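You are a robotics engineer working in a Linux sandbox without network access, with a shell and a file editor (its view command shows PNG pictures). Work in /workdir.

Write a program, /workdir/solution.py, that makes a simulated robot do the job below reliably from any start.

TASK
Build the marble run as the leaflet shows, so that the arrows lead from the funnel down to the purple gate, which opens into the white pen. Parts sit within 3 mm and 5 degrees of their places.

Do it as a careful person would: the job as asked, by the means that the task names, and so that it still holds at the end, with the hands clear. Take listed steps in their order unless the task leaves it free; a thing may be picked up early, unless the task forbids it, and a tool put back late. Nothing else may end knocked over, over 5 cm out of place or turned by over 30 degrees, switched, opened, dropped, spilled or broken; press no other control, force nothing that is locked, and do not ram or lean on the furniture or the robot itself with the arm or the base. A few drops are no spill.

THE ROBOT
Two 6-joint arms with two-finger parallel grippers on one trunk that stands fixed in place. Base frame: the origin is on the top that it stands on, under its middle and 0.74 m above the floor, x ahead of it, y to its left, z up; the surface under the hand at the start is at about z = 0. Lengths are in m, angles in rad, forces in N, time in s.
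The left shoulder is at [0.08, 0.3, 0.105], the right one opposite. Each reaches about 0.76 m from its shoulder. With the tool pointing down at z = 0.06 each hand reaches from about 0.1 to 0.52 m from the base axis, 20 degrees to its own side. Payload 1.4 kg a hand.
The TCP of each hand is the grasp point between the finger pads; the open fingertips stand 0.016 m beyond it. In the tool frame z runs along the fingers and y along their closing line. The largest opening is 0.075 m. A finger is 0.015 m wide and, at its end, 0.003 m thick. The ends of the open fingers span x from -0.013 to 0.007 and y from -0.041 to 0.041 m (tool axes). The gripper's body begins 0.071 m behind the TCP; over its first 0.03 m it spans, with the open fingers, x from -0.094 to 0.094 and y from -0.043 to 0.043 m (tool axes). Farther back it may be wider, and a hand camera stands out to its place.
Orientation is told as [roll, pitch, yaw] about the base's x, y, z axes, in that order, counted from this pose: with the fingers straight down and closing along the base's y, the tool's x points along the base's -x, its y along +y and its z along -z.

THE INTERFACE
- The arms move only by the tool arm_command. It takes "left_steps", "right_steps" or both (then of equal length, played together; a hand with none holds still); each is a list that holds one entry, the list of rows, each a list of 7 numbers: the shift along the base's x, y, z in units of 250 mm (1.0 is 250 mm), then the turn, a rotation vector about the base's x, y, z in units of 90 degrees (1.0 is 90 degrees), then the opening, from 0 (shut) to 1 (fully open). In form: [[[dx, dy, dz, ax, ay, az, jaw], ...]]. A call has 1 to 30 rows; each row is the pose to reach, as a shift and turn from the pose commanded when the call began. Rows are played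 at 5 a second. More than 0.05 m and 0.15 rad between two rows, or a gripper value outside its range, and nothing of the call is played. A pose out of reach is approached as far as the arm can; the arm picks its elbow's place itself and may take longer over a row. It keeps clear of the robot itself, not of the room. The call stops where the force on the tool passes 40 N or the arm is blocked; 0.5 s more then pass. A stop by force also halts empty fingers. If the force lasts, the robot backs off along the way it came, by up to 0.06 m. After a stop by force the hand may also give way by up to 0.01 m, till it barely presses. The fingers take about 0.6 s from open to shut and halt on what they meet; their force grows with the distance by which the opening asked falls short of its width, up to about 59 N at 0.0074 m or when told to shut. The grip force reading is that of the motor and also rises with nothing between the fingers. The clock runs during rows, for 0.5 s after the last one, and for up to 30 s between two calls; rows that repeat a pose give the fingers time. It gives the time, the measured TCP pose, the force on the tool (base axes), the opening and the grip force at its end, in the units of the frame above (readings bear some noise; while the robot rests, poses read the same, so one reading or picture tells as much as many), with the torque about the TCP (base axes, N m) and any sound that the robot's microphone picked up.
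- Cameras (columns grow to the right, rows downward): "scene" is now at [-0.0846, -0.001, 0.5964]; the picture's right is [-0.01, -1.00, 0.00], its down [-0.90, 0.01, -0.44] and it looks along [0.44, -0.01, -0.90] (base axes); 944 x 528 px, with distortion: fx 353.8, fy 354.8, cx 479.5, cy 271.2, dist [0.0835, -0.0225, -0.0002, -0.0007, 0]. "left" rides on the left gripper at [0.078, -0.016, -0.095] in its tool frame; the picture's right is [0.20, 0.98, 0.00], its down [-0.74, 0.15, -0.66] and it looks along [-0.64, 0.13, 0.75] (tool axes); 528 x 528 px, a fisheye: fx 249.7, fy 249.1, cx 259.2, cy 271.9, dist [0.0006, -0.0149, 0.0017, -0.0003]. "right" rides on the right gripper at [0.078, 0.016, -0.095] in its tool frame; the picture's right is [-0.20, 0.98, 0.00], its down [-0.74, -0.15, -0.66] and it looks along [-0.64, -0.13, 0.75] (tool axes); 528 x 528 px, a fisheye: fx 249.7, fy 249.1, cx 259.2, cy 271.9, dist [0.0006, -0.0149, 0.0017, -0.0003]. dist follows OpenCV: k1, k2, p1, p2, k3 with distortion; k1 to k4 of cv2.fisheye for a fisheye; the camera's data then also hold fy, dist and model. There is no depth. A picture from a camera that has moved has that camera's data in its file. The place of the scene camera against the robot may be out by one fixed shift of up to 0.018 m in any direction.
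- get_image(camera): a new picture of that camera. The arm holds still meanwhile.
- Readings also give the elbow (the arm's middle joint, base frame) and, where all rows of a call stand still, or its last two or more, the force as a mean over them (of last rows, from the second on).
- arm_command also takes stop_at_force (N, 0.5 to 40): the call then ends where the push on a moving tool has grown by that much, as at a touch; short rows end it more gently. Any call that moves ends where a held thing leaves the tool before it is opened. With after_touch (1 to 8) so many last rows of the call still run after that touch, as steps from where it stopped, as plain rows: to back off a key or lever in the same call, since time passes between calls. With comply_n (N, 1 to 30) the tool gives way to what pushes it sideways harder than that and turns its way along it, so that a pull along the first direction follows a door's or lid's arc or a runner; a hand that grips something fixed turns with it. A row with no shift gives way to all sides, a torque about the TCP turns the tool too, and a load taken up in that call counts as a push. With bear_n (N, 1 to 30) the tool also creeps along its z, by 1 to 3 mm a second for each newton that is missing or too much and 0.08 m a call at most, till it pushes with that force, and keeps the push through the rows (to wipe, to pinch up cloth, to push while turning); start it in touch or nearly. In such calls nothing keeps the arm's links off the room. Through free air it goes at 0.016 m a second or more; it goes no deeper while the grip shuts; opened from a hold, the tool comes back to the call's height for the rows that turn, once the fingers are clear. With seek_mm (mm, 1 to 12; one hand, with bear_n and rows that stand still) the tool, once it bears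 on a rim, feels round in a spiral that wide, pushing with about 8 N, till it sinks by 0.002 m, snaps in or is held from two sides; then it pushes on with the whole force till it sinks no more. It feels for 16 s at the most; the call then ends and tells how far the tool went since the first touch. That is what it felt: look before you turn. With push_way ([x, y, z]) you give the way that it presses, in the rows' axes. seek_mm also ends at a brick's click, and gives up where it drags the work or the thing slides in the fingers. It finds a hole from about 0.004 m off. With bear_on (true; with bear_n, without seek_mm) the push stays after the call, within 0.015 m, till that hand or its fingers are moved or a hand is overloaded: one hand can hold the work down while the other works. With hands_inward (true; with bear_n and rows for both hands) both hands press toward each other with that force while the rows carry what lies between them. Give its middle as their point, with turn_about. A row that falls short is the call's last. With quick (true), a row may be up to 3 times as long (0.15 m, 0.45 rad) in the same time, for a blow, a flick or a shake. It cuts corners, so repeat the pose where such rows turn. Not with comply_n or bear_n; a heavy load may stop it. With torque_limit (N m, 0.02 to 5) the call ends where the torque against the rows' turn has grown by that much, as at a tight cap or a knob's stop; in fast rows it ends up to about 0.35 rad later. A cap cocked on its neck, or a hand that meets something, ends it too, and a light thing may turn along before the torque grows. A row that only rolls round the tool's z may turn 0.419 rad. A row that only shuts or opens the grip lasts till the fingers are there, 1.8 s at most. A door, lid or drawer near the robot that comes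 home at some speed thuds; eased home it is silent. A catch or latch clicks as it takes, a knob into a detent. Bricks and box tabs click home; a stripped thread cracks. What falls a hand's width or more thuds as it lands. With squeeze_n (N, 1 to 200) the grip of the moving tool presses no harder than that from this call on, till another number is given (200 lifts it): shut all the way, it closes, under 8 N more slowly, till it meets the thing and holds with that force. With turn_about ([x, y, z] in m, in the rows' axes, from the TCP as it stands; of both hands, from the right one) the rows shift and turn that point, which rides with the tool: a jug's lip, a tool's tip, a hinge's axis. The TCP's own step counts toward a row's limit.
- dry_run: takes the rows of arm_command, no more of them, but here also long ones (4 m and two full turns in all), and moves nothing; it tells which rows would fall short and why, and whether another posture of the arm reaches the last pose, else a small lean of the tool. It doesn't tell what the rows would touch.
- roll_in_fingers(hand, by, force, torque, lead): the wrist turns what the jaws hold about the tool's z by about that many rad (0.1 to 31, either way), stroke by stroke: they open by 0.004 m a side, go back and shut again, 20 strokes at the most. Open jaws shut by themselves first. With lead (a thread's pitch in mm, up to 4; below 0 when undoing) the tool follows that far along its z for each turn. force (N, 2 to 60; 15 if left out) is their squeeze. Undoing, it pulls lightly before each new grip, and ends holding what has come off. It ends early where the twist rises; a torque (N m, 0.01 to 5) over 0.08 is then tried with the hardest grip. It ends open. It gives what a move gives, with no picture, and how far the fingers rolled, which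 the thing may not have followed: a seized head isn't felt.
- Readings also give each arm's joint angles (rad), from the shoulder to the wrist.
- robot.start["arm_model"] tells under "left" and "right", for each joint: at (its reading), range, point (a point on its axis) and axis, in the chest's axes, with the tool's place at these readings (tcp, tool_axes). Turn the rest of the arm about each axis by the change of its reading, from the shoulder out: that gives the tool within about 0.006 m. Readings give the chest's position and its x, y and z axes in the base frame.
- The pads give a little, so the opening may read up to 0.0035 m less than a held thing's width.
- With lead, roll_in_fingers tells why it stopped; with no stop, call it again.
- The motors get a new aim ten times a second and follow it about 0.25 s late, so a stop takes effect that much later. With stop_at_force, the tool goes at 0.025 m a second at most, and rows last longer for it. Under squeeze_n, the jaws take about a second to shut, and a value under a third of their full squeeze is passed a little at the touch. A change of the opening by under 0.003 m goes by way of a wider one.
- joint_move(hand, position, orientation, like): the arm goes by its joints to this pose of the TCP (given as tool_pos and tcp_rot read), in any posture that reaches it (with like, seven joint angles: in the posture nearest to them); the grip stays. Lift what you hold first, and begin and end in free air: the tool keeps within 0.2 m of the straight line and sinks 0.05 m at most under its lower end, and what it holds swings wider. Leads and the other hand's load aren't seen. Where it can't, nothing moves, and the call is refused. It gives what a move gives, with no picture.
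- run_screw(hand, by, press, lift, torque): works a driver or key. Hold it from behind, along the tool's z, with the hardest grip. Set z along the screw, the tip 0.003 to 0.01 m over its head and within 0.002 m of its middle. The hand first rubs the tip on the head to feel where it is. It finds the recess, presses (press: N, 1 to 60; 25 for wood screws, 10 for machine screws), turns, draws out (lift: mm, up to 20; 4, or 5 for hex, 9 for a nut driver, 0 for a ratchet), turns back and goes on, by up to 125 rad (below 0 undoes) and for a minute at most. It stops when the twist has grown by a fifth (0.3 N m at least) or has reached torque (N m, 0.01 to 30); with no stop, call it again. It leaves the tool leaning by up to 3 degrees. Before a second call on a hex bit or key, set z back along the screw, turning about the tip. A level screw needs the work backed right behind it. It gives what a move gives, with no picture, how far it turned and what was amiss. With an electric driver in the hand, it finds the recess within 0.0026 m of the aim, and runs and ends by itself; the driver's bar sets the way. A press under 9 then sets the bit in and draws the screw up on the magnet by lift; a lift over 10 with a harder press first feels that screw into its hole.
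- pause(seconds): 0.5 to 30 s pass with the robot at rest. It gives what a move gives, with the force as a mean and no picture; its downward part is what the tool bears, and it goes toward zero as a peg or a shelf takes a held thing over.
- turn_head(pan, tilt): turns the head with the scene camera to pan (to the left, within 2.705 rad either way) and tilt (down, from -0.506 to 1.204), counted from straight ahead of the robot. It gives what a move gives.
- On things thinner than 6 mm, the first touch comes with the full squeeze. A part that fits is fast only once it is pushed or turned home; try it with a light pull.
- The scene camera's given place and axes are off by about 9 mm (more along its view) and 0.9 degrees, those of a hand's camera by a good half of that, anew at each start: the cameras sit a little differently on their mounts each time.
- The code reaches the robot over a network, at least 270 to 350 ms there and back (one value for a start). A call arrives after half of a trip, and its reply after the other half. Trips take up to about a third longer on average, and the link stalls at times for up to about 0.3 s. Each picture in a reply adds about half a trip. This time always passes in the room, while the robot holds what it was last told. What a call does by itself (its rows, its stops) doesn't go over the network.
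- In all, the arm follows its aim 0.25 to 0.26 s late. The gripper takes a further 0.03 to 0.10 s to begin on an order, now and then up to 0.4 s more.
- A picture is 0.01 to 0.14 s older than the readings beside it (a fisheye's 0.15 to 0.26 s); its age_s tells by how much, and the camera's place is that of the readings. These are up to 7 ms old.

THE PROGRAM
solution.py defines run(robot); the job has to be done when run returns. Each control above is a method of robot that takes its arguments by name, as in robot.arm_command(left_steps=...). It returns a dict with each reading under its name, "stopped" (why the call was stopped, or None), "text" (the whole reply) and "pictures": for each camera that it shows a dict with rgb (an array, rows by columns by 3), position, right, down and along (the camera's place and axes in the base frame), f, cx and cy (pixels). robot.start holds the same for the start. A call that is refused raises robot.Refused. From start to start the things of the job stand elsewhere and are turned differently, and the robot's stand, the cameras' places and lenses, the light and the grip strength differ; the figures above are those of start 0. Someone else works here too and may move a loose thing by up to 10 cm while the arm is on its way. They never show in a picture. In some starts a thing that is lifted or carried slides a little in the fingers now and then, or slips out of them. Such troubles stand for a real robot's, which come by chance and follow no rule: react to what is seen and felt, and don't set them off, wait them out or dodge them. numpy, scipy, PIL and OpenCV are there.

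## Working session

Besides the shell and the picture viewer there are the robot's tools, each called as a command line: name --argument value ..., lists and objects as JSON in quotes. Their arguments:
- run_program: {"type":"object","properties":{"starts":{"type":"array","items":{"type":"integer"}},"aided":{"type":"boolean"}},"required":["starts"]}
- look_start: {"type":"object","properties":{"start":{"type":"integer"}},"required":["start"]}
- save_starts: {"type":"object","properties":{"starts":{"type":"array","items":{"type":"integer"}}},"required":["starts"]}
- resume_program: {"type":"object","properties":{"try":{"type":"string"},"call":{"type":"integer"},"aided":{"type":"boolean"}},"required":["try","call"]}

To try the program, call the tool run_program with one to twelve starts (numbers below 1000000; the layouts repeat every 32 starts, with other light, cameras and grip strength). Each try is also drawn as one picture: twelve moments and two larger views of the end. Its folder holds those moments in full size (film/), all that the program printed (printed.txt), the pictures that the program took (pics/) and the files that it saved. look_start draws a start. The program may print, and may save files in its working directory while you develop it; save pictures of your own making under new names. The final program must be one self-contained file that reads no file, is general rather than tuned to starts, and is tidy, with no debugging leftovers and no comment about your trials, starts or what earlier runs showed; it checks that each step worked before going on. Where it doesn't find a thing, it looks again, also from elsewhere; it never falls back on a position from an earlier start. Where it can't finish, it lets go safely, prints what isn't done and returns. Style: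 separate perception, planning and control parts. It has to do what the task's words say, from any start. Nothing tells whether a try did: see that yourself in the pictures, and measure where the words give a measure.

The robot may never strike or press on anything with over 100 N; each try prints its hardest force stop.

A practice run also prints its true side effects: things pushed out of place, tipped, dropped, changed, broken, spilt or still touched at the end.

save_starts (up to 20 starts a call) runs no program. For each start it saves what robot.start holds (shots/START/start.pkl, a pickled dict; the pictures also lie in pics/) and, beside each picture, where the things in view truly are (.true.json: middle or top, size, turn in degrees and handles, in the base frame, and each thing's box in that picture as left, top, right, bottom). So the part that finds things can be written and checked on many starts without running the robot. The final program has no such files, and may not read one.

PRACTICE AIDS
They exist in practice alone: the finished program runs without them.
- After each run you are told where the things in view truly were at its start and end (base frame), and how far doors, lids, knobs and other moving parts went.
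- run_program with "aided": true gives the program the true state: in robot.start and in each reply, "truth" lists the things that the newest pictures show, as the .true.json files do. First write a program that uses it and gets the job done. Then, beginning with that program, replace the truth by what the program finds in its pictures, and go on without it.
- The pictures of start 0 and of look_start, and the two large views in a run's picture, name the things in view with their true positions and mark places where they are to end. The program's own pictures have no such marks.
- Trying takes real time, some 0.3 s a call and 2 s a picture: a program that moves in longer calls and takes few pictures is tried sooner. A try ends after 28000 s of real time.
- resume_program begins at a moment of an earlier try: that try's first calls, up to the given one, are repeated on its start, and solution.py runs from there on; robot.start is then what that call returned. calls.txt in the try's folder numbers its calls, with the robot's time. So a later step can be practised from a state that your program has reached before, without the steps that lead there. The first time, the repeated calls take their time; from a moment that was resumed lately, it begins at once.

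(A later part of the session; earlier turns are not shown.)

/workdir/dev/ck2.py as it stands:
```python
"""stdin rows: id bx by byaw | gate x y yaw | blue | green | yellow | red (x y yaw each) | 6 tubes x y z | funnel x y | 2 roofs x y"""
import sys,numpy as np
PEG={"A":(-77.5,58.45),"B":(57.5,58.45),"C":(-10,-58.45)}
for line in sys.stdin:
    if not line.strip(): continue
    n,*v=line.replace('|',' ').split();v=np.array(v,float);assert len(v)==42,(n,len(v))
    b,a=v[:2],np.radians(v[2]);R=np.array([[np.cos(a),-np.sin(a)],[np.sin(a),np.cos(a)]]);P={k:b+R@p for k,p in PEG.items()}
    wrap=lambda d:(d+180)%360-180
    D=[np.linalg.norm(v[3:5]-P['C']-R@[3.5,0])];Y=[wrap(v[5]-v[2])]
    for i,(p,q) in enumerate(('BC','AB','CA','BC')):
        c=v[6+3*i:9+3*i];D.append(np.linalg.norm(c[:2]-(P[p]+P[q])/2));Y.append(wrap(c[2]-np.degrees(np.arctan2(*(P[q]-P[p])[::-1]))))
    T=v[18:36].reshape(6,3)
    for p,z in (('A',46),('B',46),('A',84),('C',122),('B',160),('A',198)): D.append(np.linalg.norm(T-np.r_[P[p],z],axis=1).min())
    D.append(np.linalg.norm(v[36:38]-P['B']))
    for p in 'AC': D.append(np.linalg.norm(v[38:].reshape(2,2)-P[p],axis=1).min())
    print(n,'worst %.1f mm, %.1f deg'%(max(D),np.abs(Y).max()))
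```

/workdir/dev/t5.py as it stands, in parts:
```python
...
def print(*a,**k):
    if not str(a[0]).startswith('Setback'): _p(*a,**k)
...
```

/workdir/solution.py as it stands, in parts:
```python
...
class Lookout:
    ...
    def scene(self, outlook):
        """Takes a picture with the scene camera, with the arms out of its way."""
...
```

View /workdir/v/a.jpg

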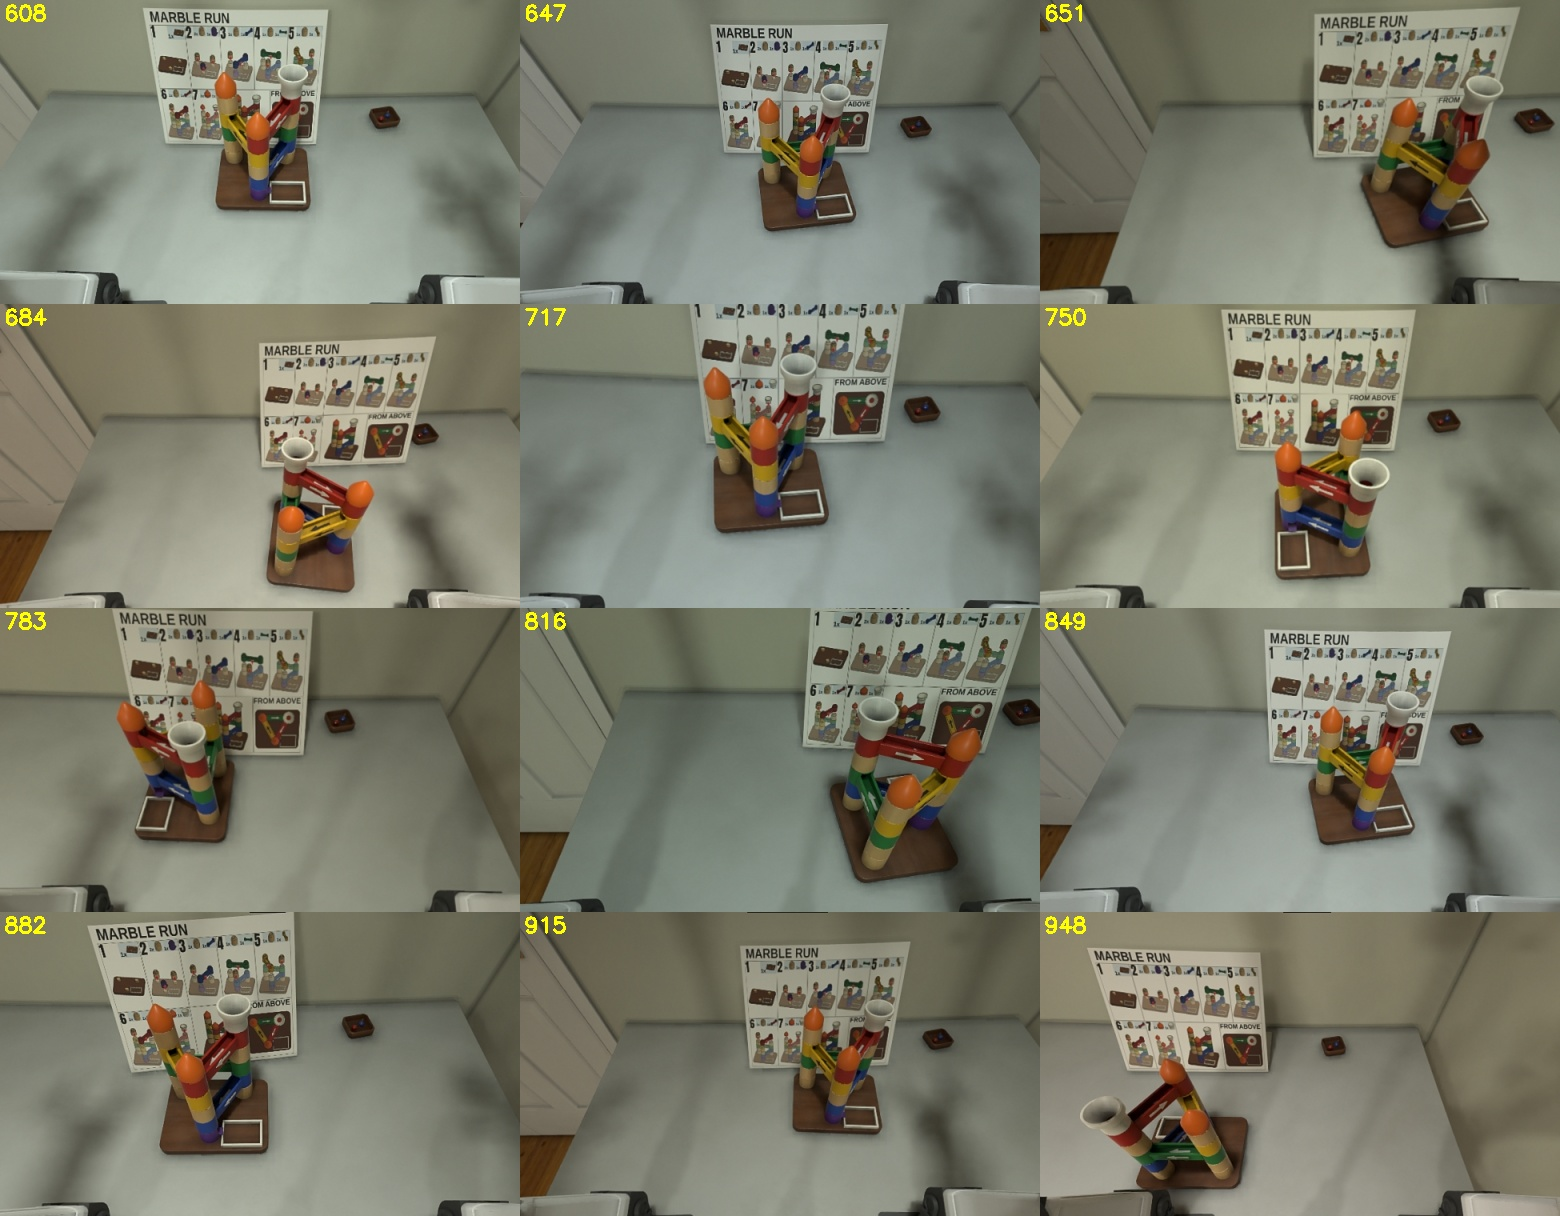

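run_program --starts '[981,1014,1047,1080,1113,1146,1179,1212,1245,1278,1311,1345]'

```text
start 981: the program ran to its end; ended at 829 s after 392 calls; force stops 0; side effects: none; picture: runs/037_start981/film.png
truly, at the start (base frame, m): marble run board middle [0.227, 0.069, 0.016], turned -140.0 degrees; purple gate middle [0.185, -0.246, 0.025], turned 101.0 degrees; blue chute middle [0.328, -0.214, 0.025], turned 88.0 degrees; green chute middle [0.459, 0.288, 0.025], turned 81.0 degrees; yellow chute middle [0.438, -0.188, 0.025], turned -105.0 degrees; red chute middle [0.381, 0.382, 0.025], turned 90.0 degrees; tower tube middle [0.446, 0.129, 0.025], turned -124.0 degrees; tower tube middle [0.236, 0.497, 0.025], turned -4.0 degrees; tower tube middle [0.268, 0.328, 0.025], turned -83.0 degrees; tower tube middle [0.615, 0.379, 0.025], turned 54.0 degrees; tower tube middle [0.205, -0.353, 0.025], turned -177.0 degrees; tower tube middle [0.253, -0.156, 0.025], turned 151.0 degrees; marble funnel middle [0.424, -0.351, 0.021], turned 144.0 degrees; tower roof middle [0.388, 0.578, 0.021], turned -171.0 degrees; tower roof middle [0.281, -0.377, 0.021], turned -160.0 degrees; marble middle [0.629, -0.28, 0.012], turned -90.0 degrees
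truly, at the end (base frame, m): marble run board middle [0.227, 0.069, 0.016], turned -140.0 degrees; purple gate middle [0.194, 0.119, 0.046], turned -140.0 degrees; blue chute middle [0.208, 0.055, 0.084], turned 100.0 degrees; green chute middle [0.272, 0.031, 0.122], turned -141.0 degrees; yellow chute middle [0.261, 0.097, 0.16], turned -21.0 degrees; red chute middle [0.209, 0.055, 0.198], turned 99.0 degrees; tower tube middle [0.324, 0.073, 0.046], turned -130.0 degrees; tower tube middle [0.22, -0.012, 0.046], turned -115.0 degrees; tower tube middle [0.197, 0.121, 0.122], turned -161.0 degrees; tower tube middle [0.22, -0.012, 0.16], turned -12.0 degrees; tower tube middle [0.323, 0.073, 0.198], turned -34.0 degrees; tower tube middle [0.324, 0.074, 0.084], turned 173.0 degrees; marble funnel middle [0.219, -0.012, 0.232], turned -146.0 degrees; tower roof middle [0.323, 0.074, 0.232], turned 94.0 degrees; tower roof middle [0.198, 0.121, 0.232], turned -57.0 degrees
Setback: the roof is not to be seen where it was.
The marble run is built.

start 1014: the program ran to its end; ended at 938 s after 450 calls; force stops 0; side effects: none; picture: runs/037_start1014/film.png
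truly, at the start (base frame, m): marble run board middle [0.227, -0.117, 0.016], turned -176.0 degrees; purple gate middle [0.416, -0.229, 0.025], turned 109.0 degrees; blue chute middle [0.279, -0.502, 0.025], turned 91.0 degrees; green chute middle [0.547, 0.186, 0.025], turned 175.0 degrees; yellow chute middle [0.433, -0.385, 0.025], turned -80.0 degrees; red chute middle [0.357, 0.117, 0.025], turned 122.0 degrees; tower tube middle [0.434, -0.036, 0.025], turned -143.0 degrees; tower tube middle [0.378, 0.284, 0.025], turned 146.0 degrees; tower tube middle [0.204, 0.248, 0.025], turned -164.0 degrees; tower tube middle [0.2, 0.172, 0.025], turned -32.0 degrees; tower tube middle [0.09, -0.451, 0.025], turned -162.0 degrees; tower tube middle [0.519, -0.464, 0.025], turned -118.0 degrees; marble funnel middle [0.392, -0.616, 0.021], turned -174.0 degrees; tower roof middle [0.264, 0.414, 0.021], turned 68.0 degrees; tower roof middle [0.261, -0.307, 0.021], turned -169.0 degrees; marble run leaflet middle [0.613, -0.144, 0.133], turned -86.0 degrees
truly, at the end (base frame, m): marble run board middle [0.227, -0.117, 0.016], turned -176.0 degrees; purple gate middle [0.229, -0.059, 0.046], turned -176.0 degrees; blue chute middle [0.203, -0.12, 0.084], turned 64.0 degrees; green chute middle [0.241, -0.176, 0.122], turned -176.0 degrees; yellow chute middle [0.27, -0.115, 0.16], turned -56.0 degrees; red chute middle [0.203, -0.121, 0.198], turned 64.0 degrees; tower tube middle [0.173, -0.18, 0.046], turned -140.0 degrees; tower tube middle [0.233, -0.059, 0.122], turned 73.0 degrees; tower tube middle [0.309, -0.171, 0.198], turned 154.0 degrees; tower tube middle [0.308, -0.171, 0.084], turned -90.0 degrees; tower tube middle [0.308, -0.171, 0.046], turned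 -7.0 degrees; tower tube middle [0.173, -0.181, 0.16], turned -69.0 degrees; marble funnel middle [0.173, -0.182, 0.232], turned -78.0 degrees; tower roof middle [0.232, -0.06, 0.232], turned 13.0 degrees; tower roof middle [0.309, -0.171, 0.232], turned 179.0 degrees
The marble run is built.

start 1047: the program ran to its end; ended at 1083 s after 502 calls; force stops 0; side effects: none; picture: runs/037_start1047/film.png
truly, at the start (base frame, m): marble run board middle [0.38, -0.172, 0.016], turned 179.0 degrees; purple gate middle [0.089, -0.513, 0.025], turned -93.0 degrees; blue chute middle [0.37, -0.391, 0.025], turned 92.0 degrees; green chute middle [0.536, 0.219, 0.025], turned 107.0 degrees; yellow chute middle [0.459, -0.408, 0.025], turned 93.0 degrees; red chute middle [0.319, 0.153, 0.025], turned 151.0 degrees; tower tube middle [0.19, -0.158, 0.025], turned -105.0 degrees; tower tube middle [0.228, -0.016, 0.025], turned 35.0 degrees; tower tube middle [0.134, 0.026, 0.025], turned -74.0 degrees; tower tube middle [0.328, 0.293, 0.025], turned 103.0 degrees; tower tube middle [0.143, -0.422, 0.025], turned 125.0 degrees; tower tube middle [0.519, -0.586, 0.025], turned 176.0 degrees; marble funnel middle [0.316, -0.579, 0.021], turned -110.0 degrees; tower roof middle [0.405, -0.004, 0.021], turned -84.0 degrees; tower roof middle [0.266, -0.402, 0.021], turned 69.0 degrees; marble run leaflet middle [0.624, -0.13, 0.133], turned -90.0 degrees
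truly, at the end (base frame, m): marble run board middle [0.38, -0.171, 0.016], turned 179.0 degrees; purple gate middle [0.388, -0.113, 0.046], turned 178.0 degrees; blue chute middle [0.357, -0.17, 0.084], turned 59.0 degrees; green chute middle [0.389, -0.23, 0.122], turned 179.0 degrees; yellow chute middle [0.424, -0.172, 0.16], turned -61.0 degrees; red chute middle [0.357, -0.17, 0.198], turned 59.0 degrees; tower tube middle [0.456, -0.232, 0.084], turned -119.0 degrees; tower tube middle [0.456, -0.232, 0.046], turned -14.0 degrees; tower tube middle [0.321, -0.228, 0.046], turned -132.0 degrees; tower tube middle [0.456, -0.231, 0.198], turned -5.0 degrees; tower tube middle [0.322, -0.228, 0.16], turned 139.0 degrees; tower tube middle [0.392, -0.113, 0.122], turned -127.0 degrees; marble funnel middle [0.322, -0.228, 0.232], turned -52.0 degrees; tower roof middle [0.392, -0.112, 0.232], turned -73.0 degrees; tower roof middle [0.456, -0.231, 0.232], turned 159.0 degrees
The marble run is built.

start 1080: the program ran to its end; ended at 1050 s after 460 calls; force stops 0; side effects: none; picture: runs/037_start1080/film.png
truly, at the start (base frame, m): marble run board middle [0.32, -0.03, 0.016], turned 36.0 degrees; purple gate middle [0.471, -0.549, 0.025], turned -57.0 degrees; blue chute middle [0.212, -0.255, 0.025], turned -175.0 degrees; green chute middle [0.575, 0.251, 0.025], turned -7.0 degrees; yellow chute middle [0.42, -0.34, 0.025], turned 98.0 degrees; red chute middle [0.412, 0.259, 0.025], turned 87.0 degrees; tower tube middle [0.332, 0.275, 0.025], turned -134.0 degrees; tower tube middle [0.145, 0.301, 0.025], turned 4.0 degrees; tower tube middle [0.123, 0.125, 0.025], turned -138.0 degrees; tower tube middle [0.478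, 0.326, 0.025], turned -91.0 degrees; tower tube middle [0.534, -0.464, 0.025], turned -123.0 degrees; marble funnel middle [0.311, -0.387, 0.021], turned -88.0 degrees; tower roof middle [0.293, 0.348, 0.021], turned 164.0 degrees; tower roof middle [0.525, -0.327, 0.021], turned -126.0 degrees; marble middle [0.629, -0.38, 0.012], turned -90.0 degrees; marble dish middle [0.635, -0.39, 0.011], turned -78.0 degrees
truly, at the end (base frame, m): marble run board middle [0.32, -0.03, 0.016], turned 36.0 degrees; purple gate middle [0.35, -0.081, 0.046], turned 37.0 degrees; blue chute middle [0.339, -0.016, 0.084], turned -83.0 degrees; green chute middle [0.277, 0.01, 0.122], turned 37.0 degrees; yellow chute middle [0.285, -0.057, 0.16], turned 157.0 degrees; red chute middle [0.34, -0.017, 0.198], turned -83.0 degrees; tower tube middle [0.331, 0.051, 0.046], turned -172.0 degrees; tower tube middle [0.332, 0.05, 0.16], turned 40.0 degrees; tower tube middle [0.223, -0.029, 0.046], turned -145.0 degrees; tower tube middle [0.347, -0.083, 0.122], turned -129.0 degrees; tower tube middle [0.223, -0.03, 0.084], turned -40.0 degrees; tower tube middle [0.223, -0.031, 0.198], turned 90.0 degrees; marble funnel middle [0.332, 0.05, 0.232], turned -37.0 degrees; tower roof middle [0.223, -0.031, 0.232], turned 80.0 degrees; tower roof middle [0.348, -0.084, 0.232], turned -117.0 degrees
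Setback: the right arm stopped short: out of reach.
The marble run is built.

start 1113: the program ran to its end; ended at 1102 s after 473 calls; force stops 0; side effects: none; picture: runs/037_start1113/film.png
truly, at the start (base frame, m): marble run board middle [0.28, -0.188, 0.016], turned -91.0 degrees; purple gate middle [0.072, -0.447, 0.025], turned 72.0 degrees; blue chute middle [0.378, -0.42, 0.025], turned -95.0 degrees; green chute middle [0.304, 0.251, 0.025], turned -80.0 degrees; yellow chute middle [0.479, -0.458, 0.025], turned -92.0 degrees; red chute middle [0.425, 0.066, 0.025], turned 63.0 degrees; tower tube middle [0.317, 0.038, 0.025], turned 118.0 degrees; tower tube middle [0.121, -0.093, 0.025], turned -56.0 degrees; tower tube middle [0.44, -0.161, 0.025], turned -64.0 degrees; tower tube middle [0.2, 0.14, 0.025], turned 131.0 degrees; tower tube middle [0.483, -0.605, 0.025], turned 94.0 degrees; tower tube middle [0.132, -0.529, 0.025], turned 88.0 degrees; marble funnel middle [0.341, -0.606, 0.021], turned 85.0 degrees; tower roof middle [0.541, 0.221, 0.021], turned -37.0 degrees; tower roof middle [0.401, -0.747, 0.021], turned -27.0 degrees; marble run leaflet middle [0.621, -0.247, 0.133], turned -91.0 degrees
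truly, at the end (base frame, m): marble run board middle [0.28, -0.188, 0.016], turned -91.0 degrees; purple gate middle [0.222, -0.18, 0.046], turned -91.0 degrees; blue chute middle [0.28, -0.212, 0.084], turned 149.0 degrees; green chute middle [0.338, -0.179, 0.122], turned -91.0 degrees; yellow chute middle [0.281, -0.144, 0.16], turned 28.0 degrees; red chute middle [0.279, -0.211, 0.198], turned 148.0 degrees; tower tube middle [0.341, -0.111, 0.198], turned 146.0 degrees; tower tube middle [0.34, -0.112, 0.084], turned -49.0 degrees; tower tube middle [0.222, -0.176, 0.122], turned 102.0 degrees; tower tube middle [0.337, -0.247, 0.16], turned 153.0 degrees; tower tube middle [0.34, -0.112, 0.046], turned -152.0 degrees; marble funnel middle [0.337, -0.246, 0.232], turned 145.0 degrees; tower roof middle [0.222, -0.176, 0.232], turned -98.0 degrees; tower roof middle [0.341, -0.111, 0.232], turned 32.0 degrees
The tube is no longer where it was.
The marble run is built.

start 1146: the program ran to its end; ended at 1107 s after 509 calls; force stops 0; side effects: none; picture: runs/037_start1146/film.png
truly, at the start (base frame, m): marble run board middle [0.386, -0.252, 0.016], turned -94.0 degrees; purple gate middle [0.215, -0.265, 0.025], turned 177.0 degrees; blue chute middle [0.156, -0.504, 0.025], turned 130.0 degrees; green chute middle [0.433, 0.033, 0.025], turned 116.0 degrees; yellow chute middle [0.449, -0.485, 0.025], turned -88.0 degrees; red chute middle [0.135, -0.098, 0.025], turned 78.0 degrees; tower tube middle [0.236, 0.012, 0.025], turned -81.0 degrees; tower tube middle [0.335, 0.073, 0.025], turned -1.0 degrees; tower tube middle [0.477, 0.221, 0.025], turned -136.0 degrees; tower tube middle [0.271, 0.175, 0.025], turned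 57.0 degrees; tower tube middle [0.267, -0.665, 0.025], turned -33.0 degrees; tower tube middle [0.577, -0.722, 0.025], turned -108.0 degrees; marble funnel middle [0.317, -0.542, 0.021], turned 51.0 degrees; tower roof middle [0.374, 0.302, 0.021], turned 54.0 degrees; tower roof middle [0.548, -0.565, 0.021], turned 118.0 degrees
truly, at the end (base frame, m): marble run board middle [0.386, -0.252, 0.016], turned -94.0 degrees; purple gate middle [0.328, -0.241, 0.046], turned -94.0 degrees; blue chute middle [0.384, -0.276, 0.084], turned 146.0 degrees; green chute middle [0.446, -0.247, 0.122], turned -94.0 degrees; yellow chute middle [0.39, -0.209, 0.16], turned 26.0 degrees; red chute middle [0.385, -0.276, 0.198], turned 146.0 degrees; tower tube middle [0.45, -0.179, 0.046], turned -132.0 degrees; tower tube middle [0.45, -0.18, 0.084], turned -37.0 degrees; tower tube middle [0.441, -0.315, 0.16], turned 160.0 degrees; tower tube middle [0.329, -0.238, 0.122], turned 8.0 degrees; tower tube middle [0.451, -0.179, 0.198], turned -52.0 degrees; marble funnel middle [0.44, -0.315, 0.232], turned 93.0 degrees; tower roof middle [0.329, -0.238, 0.232], turned -67.0 degrees; tower roof middle [0.451, -0.179, 0.232], turned 157.0 degrees
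Setback: the red chute has slipped out of the fingers.
Setback: the left arm stopped short: stopped in row 1 (left hand): the held thing left the tool; the commanded pose is now the measured one.
The marble run is built.

start 1179: the program ran to its end; ended at 909 s after 435 calls; force stops 0; side effects: none; picture: runs/037_start1179/film.png
truly, at the start (base frame, m): marble run board middle [0.324, -0.144, 0.016], turned 170.0 degrees; purple gate middle [0.156, -0.31, 0.025], turned 131.0 degrees; blue chute middle [0.401, -0.392, 0.025], turned 114.0 degrees; green chute middle [0.44, 0.133, 0.025], turned -95.0 degrees; yellow chute middle [0.545, -0.485, 0.025], turned 89.0 degrees; red chute middle [0.332, 0.101, 0.025], turned 90.0 degrees; tower tube middle [0.232, 0.063, 0.025], turned 67.0 degrees; tower tube middle [0.138, 0.166, 0.025], turned 51.0 degrees; tower tube middle [0.216, 0.312, 0.025], turned -41.0 degrees; tower tube middle [0.416, 0.287, 0.025], turned -165.0 degrees; tower tube middle [0.298, -0.303, 0.025], turned -6.0 degrees; tower tube middle [0.486, -0.633, 0.025], turned 27.0 degrees; marble funnel middle [0.225, -0.582, 0.021], turned -129.0 degrees; tower roof middle [0.352, 0.413, 0.021], turned -140.0 degrees; tower roof middle [0.233, -0.393, 0.021], turned -43.0 degrees; marble run leaflet middle [0.614, -0.069, 0.133], turned -86.0 degrees
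truly, at the end (base frame, m): marble run board middle [0.324, -0.144, 0.016], turned 170.0 degrees; purple gate middle [0.341, -0.088, 0.046], turned 169.0 degrees; blue chute middle [0.3, -0.14, 0.084], turned 50.0 degrees; green chute middle [0.323, -0.204, 0.122], turned 170.0 degrees; yellow chute middle [0.367, -0.152, 0.16], turned -70.0 degrees; red chute middle [0.301, -0.14, 0.198], turned 49.0 degrees; tower tube middle [0.389, -0.216, 0.046], turned 26.0 degrees; tower tube middle [0.257, -0.192, 0.16], turned -19.0 degrees; tower tube middle [0.389, -0.216, 0.198], turned -97.0 degrees; tower tube middle [0.344, -0.089, 0.122], turned 139.0 degrees; tower tube middle [0.256, -0.191, 0.046], turned 45.0 degrees; tower tube middle [0.389, -0.216, 0.084], turned 89.0 degrees; marble funnel middle [0.257, -0.192, 0.232], turned -32.0 degrees; tower roof middle [0.345, -0.089, 0.232], turned 147.0 degrees; tower roof middle [0.389, -0.216, 0.232], turned 51.0 degrees
Setback: the right arm stopped short: out of reach.
The marble run is built.

start 1212: the program ran to its end; ended at 1051 s after 465 calls; force stops 0; side effects: none; picture: runs/037_start1212/film.png
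truly, at the start (base frame, m): marble run board middle [0.379, 0.062, 0.016], turned -104.0 degrees; purple gate middle [0.245, -0.173, 0.025], turned -16.0 degrees; blue chute middle [0.373, -0.226, 0.025], turned 96.0 degrees; green chute middle [0.445, 0.33, 0.025], turned -87.0 degrees; yellow chute middle [0.467, -0.188, 0.025], turned -86.0 degrees; red chute middle [0.363, 0.38, 0.025], turned 84.0 degrees; tower tube middle [0.219, 0.294, 0.025], turned 152.0 degrees; tower tube middle [0.298, 0.62, 0.025], turned -105.0 degrees; tower tube middle [0.543, 0.341, 0.025], turned 46.0 degrees; tower tube middle [0.284, 0.46, 0.025], turned -158.0 degrees; tower tube middle [0.108, 0.046, 0.025], turned 133.0 degrees; tower tube middle [0.221, -0.351, 0.025], turned -91.0 degrees; marble funnel middle [0.572, -0.417, 0.021], turned -74.0 degrees; tower roof middle [0.124, 0.419, 0.021], turned 40.0 degrees; tower roof middle [0.541, -0.332, 0.021], turned -119.0 degrees; marble middle [0.629, -0.28, 0.012], turned -90.0 degrees
truly, at the end (base frame, m): marble run board middle [0.379, 0.062, 0.016], turned -104.0 degrees; purple gate middle [0.324, 0.082, 0.046], turned -104.0 degrees; blue chute middle [0.373, 0.039, 0.084], turned 136.0 degrees; green chute middle [0.438, 0.058, 0.122], turned -104.0 degrees; yellow chute middle [0.389, 0.105, 0.16], turned 16.0 degrees; red chute middle [0.374, 0.039, 0.198], turned 136.0 degrees; tower tube middle [0.455, 0.123, 0.084], turned 93.0 degrees; tower tube middle [0.454, 0.123, 0.046], turned -179.0 degrees; tower tube middle [0.455, 0.124, 0.198], turned 47.0 degrees; tower tube middle [0.422, -0.008, 0.046], turned 128.0 degrees; tower tube middle [0.325, 0.086, 0.122], turned 164.0 degrees; tower tube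 middle [0.422, -0.007, 0.16], turned -90.0 degrees; marble funnel middle [0.422, -0.007, 0.232], turned -12.0 degrees; tower roof middle [0.455, 0.124, 0.232], turned 11.0 degrees; tower roof middle [0.325, 0.086, 0.232], turned -58.0 degrees
The marble run is built.

start 1245: the program ran to its end; ended at 773 s after 377 calls; force stops 0; side effects: none; picture: runs/037_start1245/film.png
truly, at the start (base frame, m): marble run board middle [0.23, -0.093, 0.016], turned -170.0 degrees; purple gate middle [0.3, -0.262, 0.025], turned -174.0 degrees; blue chute middle [0.389, -0.326, 0.025], turned 96.0 degrees; green chute middle [0.459, 0.033, 0.025], turned -80.0 degrees; yellow chute middle [0.42, -0.562, 0.025], turned 87.0 degrees; red chute middle [0.343, 0.175, 0.025], turned 90.0 degrees; tower tube middle [0.234, 0.069, 0.025], turned 109.0 degrees; tower tube middle [0.265, 0.275, 0.025], turned 8.0 degrees; tower tube middle [0.12, 0.088, 0.025], turned 144.0 degrees; tower tube middle [0.302, 0.393, 0.025], turned 10.0 degrees; tower tube middle [0.464, -0.303, 0.025], turned 75.0 degrees; tower tube middle [0.257, -0.454, 0.025], turned -160.0 degrees; marble funnel middle [0.517, -0.441, 0.021], turned -93.0 degrees; tower roof middle [0.567, 0.237, 0.021], turned 13.0 degrees; tower roof middle [0.182, -0.573, 0.021], turned -139.0 degrees; marble run leaflet middle [0.624, -0.13, 0.133], turned -90.0 degrees
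truly, at the end (base frame, m): marble run board middle [0.23, -0.093, 0.016], turned -170.0 degrees; purple gate middle [0.226, -0.035, 0.046], turned -169.0 degrees; blue chute middle [0.207, -0.098, 0.084], turned 70.0 degrees; green chute middle [0.251, -0.149, 0.122], turned -170.0 degrees; yellow chute middle [0.273, -0.085, 0.16], turned -49.0 degrees; red chute middle [0.207, -0.098, 0.198], turned 70.0 degrees; tower tube middle [0.317, -0.137, 0.084], turned 76.0 degrees; tower tube middle [0.318, -0.137, 0.198], turned -23.0 degrees; tower tube middle [0.317, -0.137, 0.046], turned 94.0 degrees; tower tube middle [0.184, -0.162, 0.16], turned -101.0 degrees; tower tube middle [0.229, -0.034, 0.122], turned 142.0 degrees; tower tube middle [0.184, -0.161, 0.046], turned -88.0 degrees; marble funnel middle [0.184, -0.162, 0.232], turned -38.0 degrees; tower roof middle [0.229, -0.035, 0.232], turned -51.0 degrees; tower roof middle [0.318, -0.136, 0.232], turned -40.0 degrees
The marble run is built.

start 1278: the program ran to its end; ended at 763 s after 364 calls; force stops 0; side effects: none; picture: runs/037_start1278/film.png
truly, at the start (base frame, m): marble run board middle [0.286, -0.033, 0.016], turned -93.0 degrees; purple gate middle [0.263, -0.25, 0.025], turned -175.0 degrees; blue chute middle [0.353, -0.281, 0.025], turned 94.0 degrees; green chute middle [0.436, 0.231, 0.025], turned -87.0 degrees; yellow chute middle [0.52, -0.287, 0.025], turned -68.0 degrees; red chute middle [0.366, 0.232, 0.025], turned 93.0 degrees; tower tube middle [0.148, 0.211, 0.025], turned 157.0 degrees; tower tube middle [0.237, 0.17, 0.025], turned -98.0 degrees; tower tube middle [0.273, 0.326, 0.025], turned -3.0 degrees; tower tube middle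 [0.523, 0.348, 0.025], turned 170.0 degrees; tower tube middle [0.149, -0.222, 0.025], turned -105.0 degrees; tower tube middle [0.354, -0.475, 0.025], turned -179.0 degrees; marble funnel middle [0.26, -0.342, 0.021], turned -143.0 degrees; tower roof middle [0.312, 0.421, 0.021], turned -37.0 degrees; tower roof middle [0.459, -0.428, 0.021], turned -8.0 degrees; marble middle [0.629, -0.38, 0.012], turned -90.0 degrees
truly, at the end (base frame, m): marble run board middle [0.286, -0.033, 0.016], turned -93.0 degrees; purple gate middle [0.228, -0.023, 0.046], turned -93.0 degrees; blue chute middle [0.285, -0.056, 0.084], turned 147.0 degrees; green chute middle [0.345, -0.026, 0.122], turned -93.0 degrees; yellow chute middle [0.289, 0.011, 0.16], turned 27.0 degrees; red chute middle [0.285, -0.056, 0.198], turned 147.0 degrees; tower tube middle [0.341, -0.093, 0.16], turned 62.0 degrees; tower tube middle [0.228, -0.019, 0.122], turned -116.0 degrees; tower tube middle [0.349, 0.041, 0.046], turned -52.0 degrees; tower tube middle [0.349, 0.041, 0.084], turned 123.0 degrees; tower tube middle [0.349, 0.042, 0.198], turned -50.0 degrees; tower tube middle [0.341, -0.093, 0.046], turned -108.0 degrees; marble funnel middle [0.342, -0.093, 0.232], turned -132.0 degrees; tower roof middle [0.228, -0.019, 0.232], turned -128.0 degrees; tower roof middle [0.349, 0.042, 0.232], turned 65.0 degrees
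The marble run is built.

start 1311: the program ran to its end; ended at 903 s after 424 calls; force stops 0; side effects: none; picture: runs/037_start1311/film.png
truly, at the start (base frame, m): marble run board middle [0.366, 0.033, 0.016], turned -95.0 degrees; purple gate middle [0.439, -0.317, 0.025], turned 95.0 degrees; blue chute middle [0.283, -0.427, 0.025], turned -6.0 degrees; green chute middle [0.409, 0.328, 0.025], turned 86.0 degrees; yellow chute middle [0.529, -0.383, 0.025], turned -98.0 degrees; red chute middle [0.159, 0.514, 0.025], turned 60.0 degrees; tower tube middle [0.126, 0.062, 0.025], turned -9.0 degrees; tower tube middle [0.525, 0.331, 0.025], turned 109.0 degrees; tower tube middle [0.173, 0.306, 0.025], turned -27.0 degrees; tower tube middle [0.384, 0.558, 0.025], turned 97.0 degrees; tower tube middle [0.429, -0.432, 0.025], turned 3.0 degrees; tower tube middle [0.196, -0.048, 0.025], turned 99.0 degrees; marble funnel middle [0.259, -0.201, 0.021], turned -80.0 degrees; tower roof middle [0.205, 0.221, 0.021], turned 91.0 degrees; tower roof middle [0.364, -0.218, 0.021], turned -162.0 degrees; marble middle [0.629, -0.28, 0.012], turned -90.0 degrees
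truly, at the end (base frame, m): marble run board middle [0.366, 0.033, 0.016], turned -95.0 degrees; purple gate middle [0.308, 0.044, 0.046], turned -95.0 degrees; blue chute middle [0.364, 0.009, 0.084], turned 145.0 degrees; green chute middle [0.425, 0.038, 0.122], turned -95.0 degrees; yellow chute middle [0.37, 0.076, 0.16], turned 25.0 degrees; red chute middle [0.364, 0.009, 0.198], turned 145.0 degrees; tower tube middle [0.431, 0.105, 0.046], turned 16.0 degrees; tower tube middle [0.42, -0.029, 0.16], turned 120.0 degrees; tower tube middle [0.431, 0.105, 0.198], turned 180.0 degrees; tower tube middle [0.431, 0.105, 0.084], turned 33.0 degrees; tower tube middle [0.309, 0.048, 0.122], turned 73.0 degrees; tower tube middle [0.42, -0.029, 0.046], turned 79.0 degrees; marble funnel middle [0.42, -0.029, 0.232], turned -110.0 degrees; tower roof middle [0.309, 0.047, 0.232], turned 103.0 degrees; tower roof middle [0.431, 0.105, 0.232], turned -137.0 degrees
Setback: the red chute has slipped out of the fingers.
Setback: the left arm stopped short: stopped in row 1 (left hand): the held thing left the tool; the commanded pose is now the measured one.
The marble run is built.

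start 1345: the program ran to its end; ended at 939 s after 431 calls; force stops 0; side effects: none; picture: runs/037_start1345/film.png
truly, at the start (base frame, m): marble run board middle [0.353, 0.3, 0.016], turned -86.0 degrees; purple gate middle [0.178, 0.181, 0.025], turned 38.0 degrees; blue chute middle [0.406, 0.054, 0.025], turned 92.0 degrees; green chute middle [0.528, 0.584, 0.025], turned 14.0 degrees; yellow chute middle [0.136, -0.115, 0.025], turned -59.0 degrees; red chute middle [0.37, 0.588, 0.025], turned 85.0 degrees; tower tube middle [0.294, 0.655, 0.025], turned -21.0 degrees; tower tube middle [0.248, 0.807, 0.025], turned 8.0 degrees; tower tube middle [0.197, 0.543, 0.025], turned -1.0 degrees; tower tube middle [0.078, 0.506, 0.025], turned 99.0 degrees; tower tube middle [0.283, 0.107, 0.025], turned -177.0 degrees; tower tube middle [0.497, -0.223, 0.025], turned -60.0 degrees; marble funnel middle [0.064, 0.146, 0.021], turned 149.0 degrees; tower roof middle [0.42, 0.721, 0.021], turned -174.0 degrees; tower roof middle [0.569, 0.012, 0.021], turned -34.0 degrees; marble run leaflet middle [0.61, 0.3, 0.133], turned -93.0 degrees
truly, at the end (base frame, m): marble run board middle [0.353, 0.3, 0.016], turned -86.0 degrees; purple gate middle [0.294, 0.302, 0.046], turned -85.0 degrees; blue chute middle [0.355, 0.276, 0.084], turned 155.0 degrees; green chute middle [0.411, 0.314, 0.122], turned -86.0 degrees; yellow chute middle [0.35, 0.343, 0.16], turned 34.0 degrees; red chute middle [0.354, 0.276, 0.198], turned 154.0 degrees; tower tube middle [0.294, 0.305, 0.122], turned -62.0 degrees; tower tube middle [0.415, 0.247, 0.16], turned -76.0 degrees; tower tube middle [0.405, 0.381, 0.046], turned -41.0 degrees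; tower tube middle [0.416, 0.247, 0.046], turned -2.0 degrees; tower tube middle [0.405, 0.381, 0.198], turned 34.0 degrees; marble funnel middle [0.415, 0.247, 0.232], turned -146.0 degrees; tower roof middle [0.405, 0.381, 0.232], turned 146.0 degrees; tower roof middle [0.293, 0.305, 0.232], turned -30.0 degrees
The marble run is built.
```

```bash
cd /workdir/dev; python3 - <<'EOF'
s=open('ck2.py').read()
s=s.replace("""D.append(np.linalg.norm(T-np.r_[P[p],z],axis=1).min())""","""
        d=np.nanmin(np.linalg.norm(T-np.r_[P[p],z],axis=1))
        if d>20 and np.isnan(T).any(): print(n,'not listed: tube on',p,'at z',z)
        else: D.append(d)""")
open('ck2.py','w').write(s)
EOF
python3 ck2.py <<'EOF'
981 227 69 -140|194 119 -140|208 55 100|272 31 -141|261 97 -21|209 55 99|324 73 46 220 -12 46 197 121 122 220 -12 160 323 73 198 324 74 84|219 -12|323 74 198 121
1014 227 -117 -176|229 -59 -176|203 -120 64|241 -176 -176|270 -115 -56|203 -121 64|173 -180 46 233 -59 122 309 -171 198 308 -171 84 308 -171 46 173 -181 160|173 -182|232 -60 309 -171
1047 380 -171 179|388 -113 178|357 -170 59|389 -230 179|424 -172 -61|357 -170 59|456 -232 84 456 -232 46 321 -228 46 456 -231 198 322 -228 160 392 -113 122|322 -228|392 -112 456 -231
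1080 320 -30 36|350 -81 37|339 -16 -83|277 10 37|285 -57 157|340 -17 -83|331 51 46 332 50 160 223 -29 46 347 -83 122 223 -30 84 223 -31 198|332 50|223 -31 348 -84
1113 280 -188 -91|222 -180 -91|280 -212 149|338 -179 -91|281 -144 28|279 -211 148|341 -111 198 340 -112 84 222 -176 122 337 -247 160 340 -112 46 nan nan nan|337 -246|222 -176 341 -111
1146 386 -252 -94|328 -241 -94|384 -276 146|446 -247 -94|390 -209 26|385 -276 146|450 -179 46 450 -180 84 441 -315 160 329 -238 122 451 -179 198 nan nan nan|440 -315|329 -238 451 -179
1179 324 -144 170|341 -88 169|300 -140 50|323 -204 170|367 -152 -70|301 -140 49|389 -216 46 257 -192 160 389 -216 198 344 -89 122 256 -191 46 389 -216 84|257 -192|345 -89 389 -216
1212 379 62 -104|324 82 -104|373 39 136|438 58 -104|389 105 16|374 39 136|455 123 84 454 123 46 455 124 198 422 -8 46 325 86 122 422 -7 160|422 -7|455 124 325 86
1245 230 -93 -170|226 -35 -169|207 -98 70|251 -149 -170|273 -85 -49|207 -98 70|317 -137 84 318 -137 198 317 -137 46 184 -162 160 229 -34 122 184 -161 46|184 -162|229 -35 318 -136
1278 286 -33 -93|228 -23 -93|285 -56 147|345 -26 -93|289 11 27|285 -56 147|341 -93 160 228 -19 122 349 41 46 349 41 84 349 42 198 341 -93 46|342 -93|228 -19 349 42
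1311 366 33 -95|308 44 -95|364 9 145|425 38 -95|370 76 25|364 9 145|431 105 46 420 -29 160 431 105 198 431 105 84 309 48 122 420 -29 46|420 -29|309 47 431 105
1345 353 300 -86|294 302 -85|355 276 155|411 314 -86|350 343 34|354 276 154|294 305 122 415 247 160 405 381 46 416 247 46 405 381 198 nan nan nan|415 247|405 381 293 305
EOF
python3 - <<'EOF'
import cv2,numpy as np,glob
ims=[]
for n in (981,1014,1047,1080,1113,1146,1179,1212,1245,1278,1311,1345):
    im=cv2.imread(sorted(glob.glob(f'/workdir/runs/037_start{n}/pics/*scene.png'))[-1])[0:380,150:800]
    im=cv2.resize(im,(520,304),interpolation=cv2.INTER_AREA);cv2.putText(im,str(n),(4,20),0,.7,(0,255,255),2);ims.append(im)
cv2.imwrite('/workdir/v/a.jpg',np.vstack([np.hstack(ims[i:i+3]) for i in range(0,12,3)]))
ims=[]
for n in (1113,1146,1345):
    P=sorted(glob.glob(f'/workdir/runs/037_start{n}/pics/*.png'));P=[p for p in P if 'scene' not in p]
    for p in (P[-12],P[-1]):
        im=cv2.imread(p)[::-1,::-1].copy();cv2.putText(im,f'{n} {p[-13:-4]}',(4,20),0,.7,(0,255,255),2);ims.append(im)
cv2.imwrite('/workdir/v/b.jpg',np.vstack([np.hstack(ims[i::2]) for i in range(2)]))
EOF
cmp /workdir/solution.py /workdir/runs/037_start1345/solution.py && cmp /workdir/solution.py /workdir/runs/036_start608/solution.py && echo same file; grep -n -i "pickle\|open(\|truth\|imwrite\|debug" /workdir/solution.py; sed -n 1,30p /workdir/solution.py; grep -c "" /workdir/solution.py
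```

```text
981 worst 1.7 mm, 1.0 deg
1014 worst 2.8 mm, 0.0 deg
1047 worst 1.3 mm, 1.0 deg
1080 worst 2.7 mm, 1.0 deg
1113 not listed: tube on B at z 46
1113 worst 1.3 mm, 1.0 deg
1146 not listed: tube on B at z 46
1146 worst 1.7 mm, 0.0 deg
1179 worst 1.5 mm, 1.0 deg
1212 worst 1.1 mm, 0.0 deg
1245 worst 1.9 mm, 1.0 deg
1278 worst 1.0 mm, 0.0 deg
1311 worst 1.1 mm, 0.0 deg
1345 not listed: tube on A at z 84
1345 worst 1.3 mm, 1.0 deg
same file
"""Builds the marble run of the leaflet with two soft arms and three cameras.

The file has five parts: geometry and models (the kit, the arms), perception (fits those models
to pictures), planning (grasps, relays, paths), control (arm motion) and the job itself.
Lengths are in m and angles in rad; poses are 4 x 4 matrices in the base frame.
"""
import itertools
from collections import Counter
from dataclasses import dataclass, field

import cv2
import numpy as np
from scipy import ndimage
from scipy.sparse.csgraph import dijkstra
from scipy.spatial import ConvexHull
from scipy.spatial.transform import Rotation

MM = 1e-3
DEG = np.pi / 180
UP = np.array([0.0, 0.0, 1.0])
HANDS = ("left", "right")
SIDE = {"left": 1.0, "right": -1.0}


# ======================================================================================
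# Geometry
# ======================================================================================

def axis_turn(axis, angle):
    """Rotation matrices about the x (0), y (1) or z (2) axis; angle may be an array."""
2677
```

View /workdir/v/a.jpg

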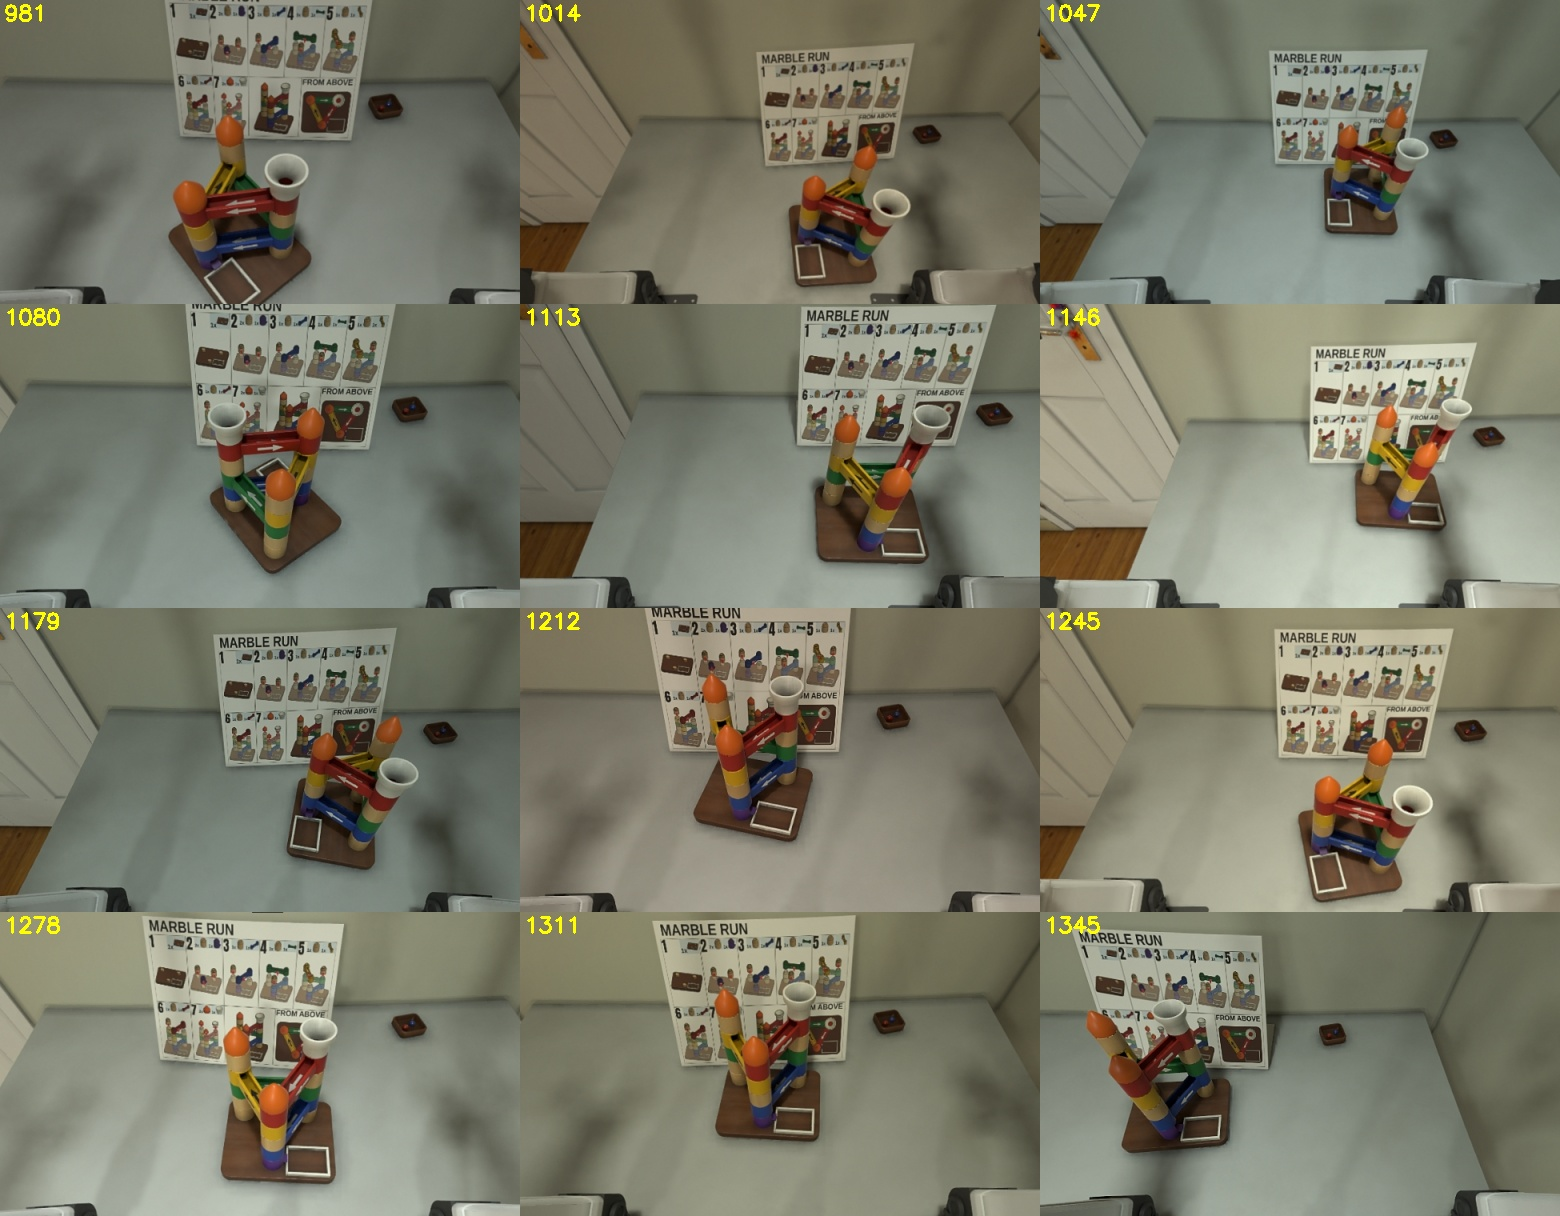

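View /workdir/v/b.jpg

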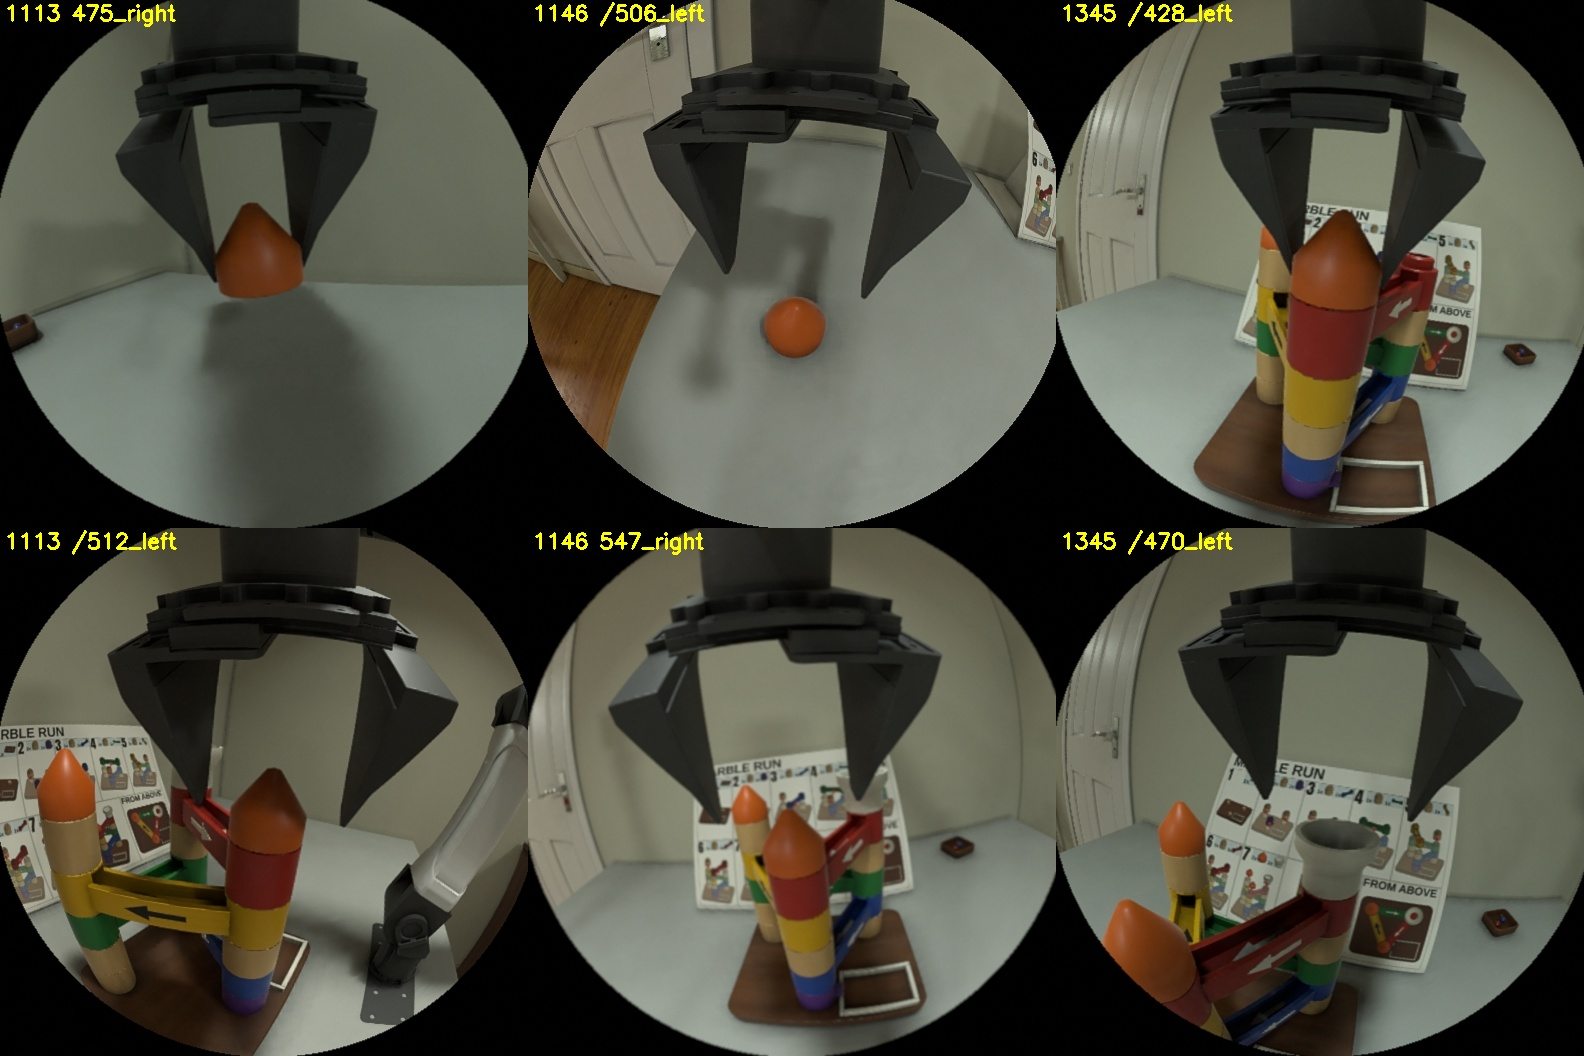

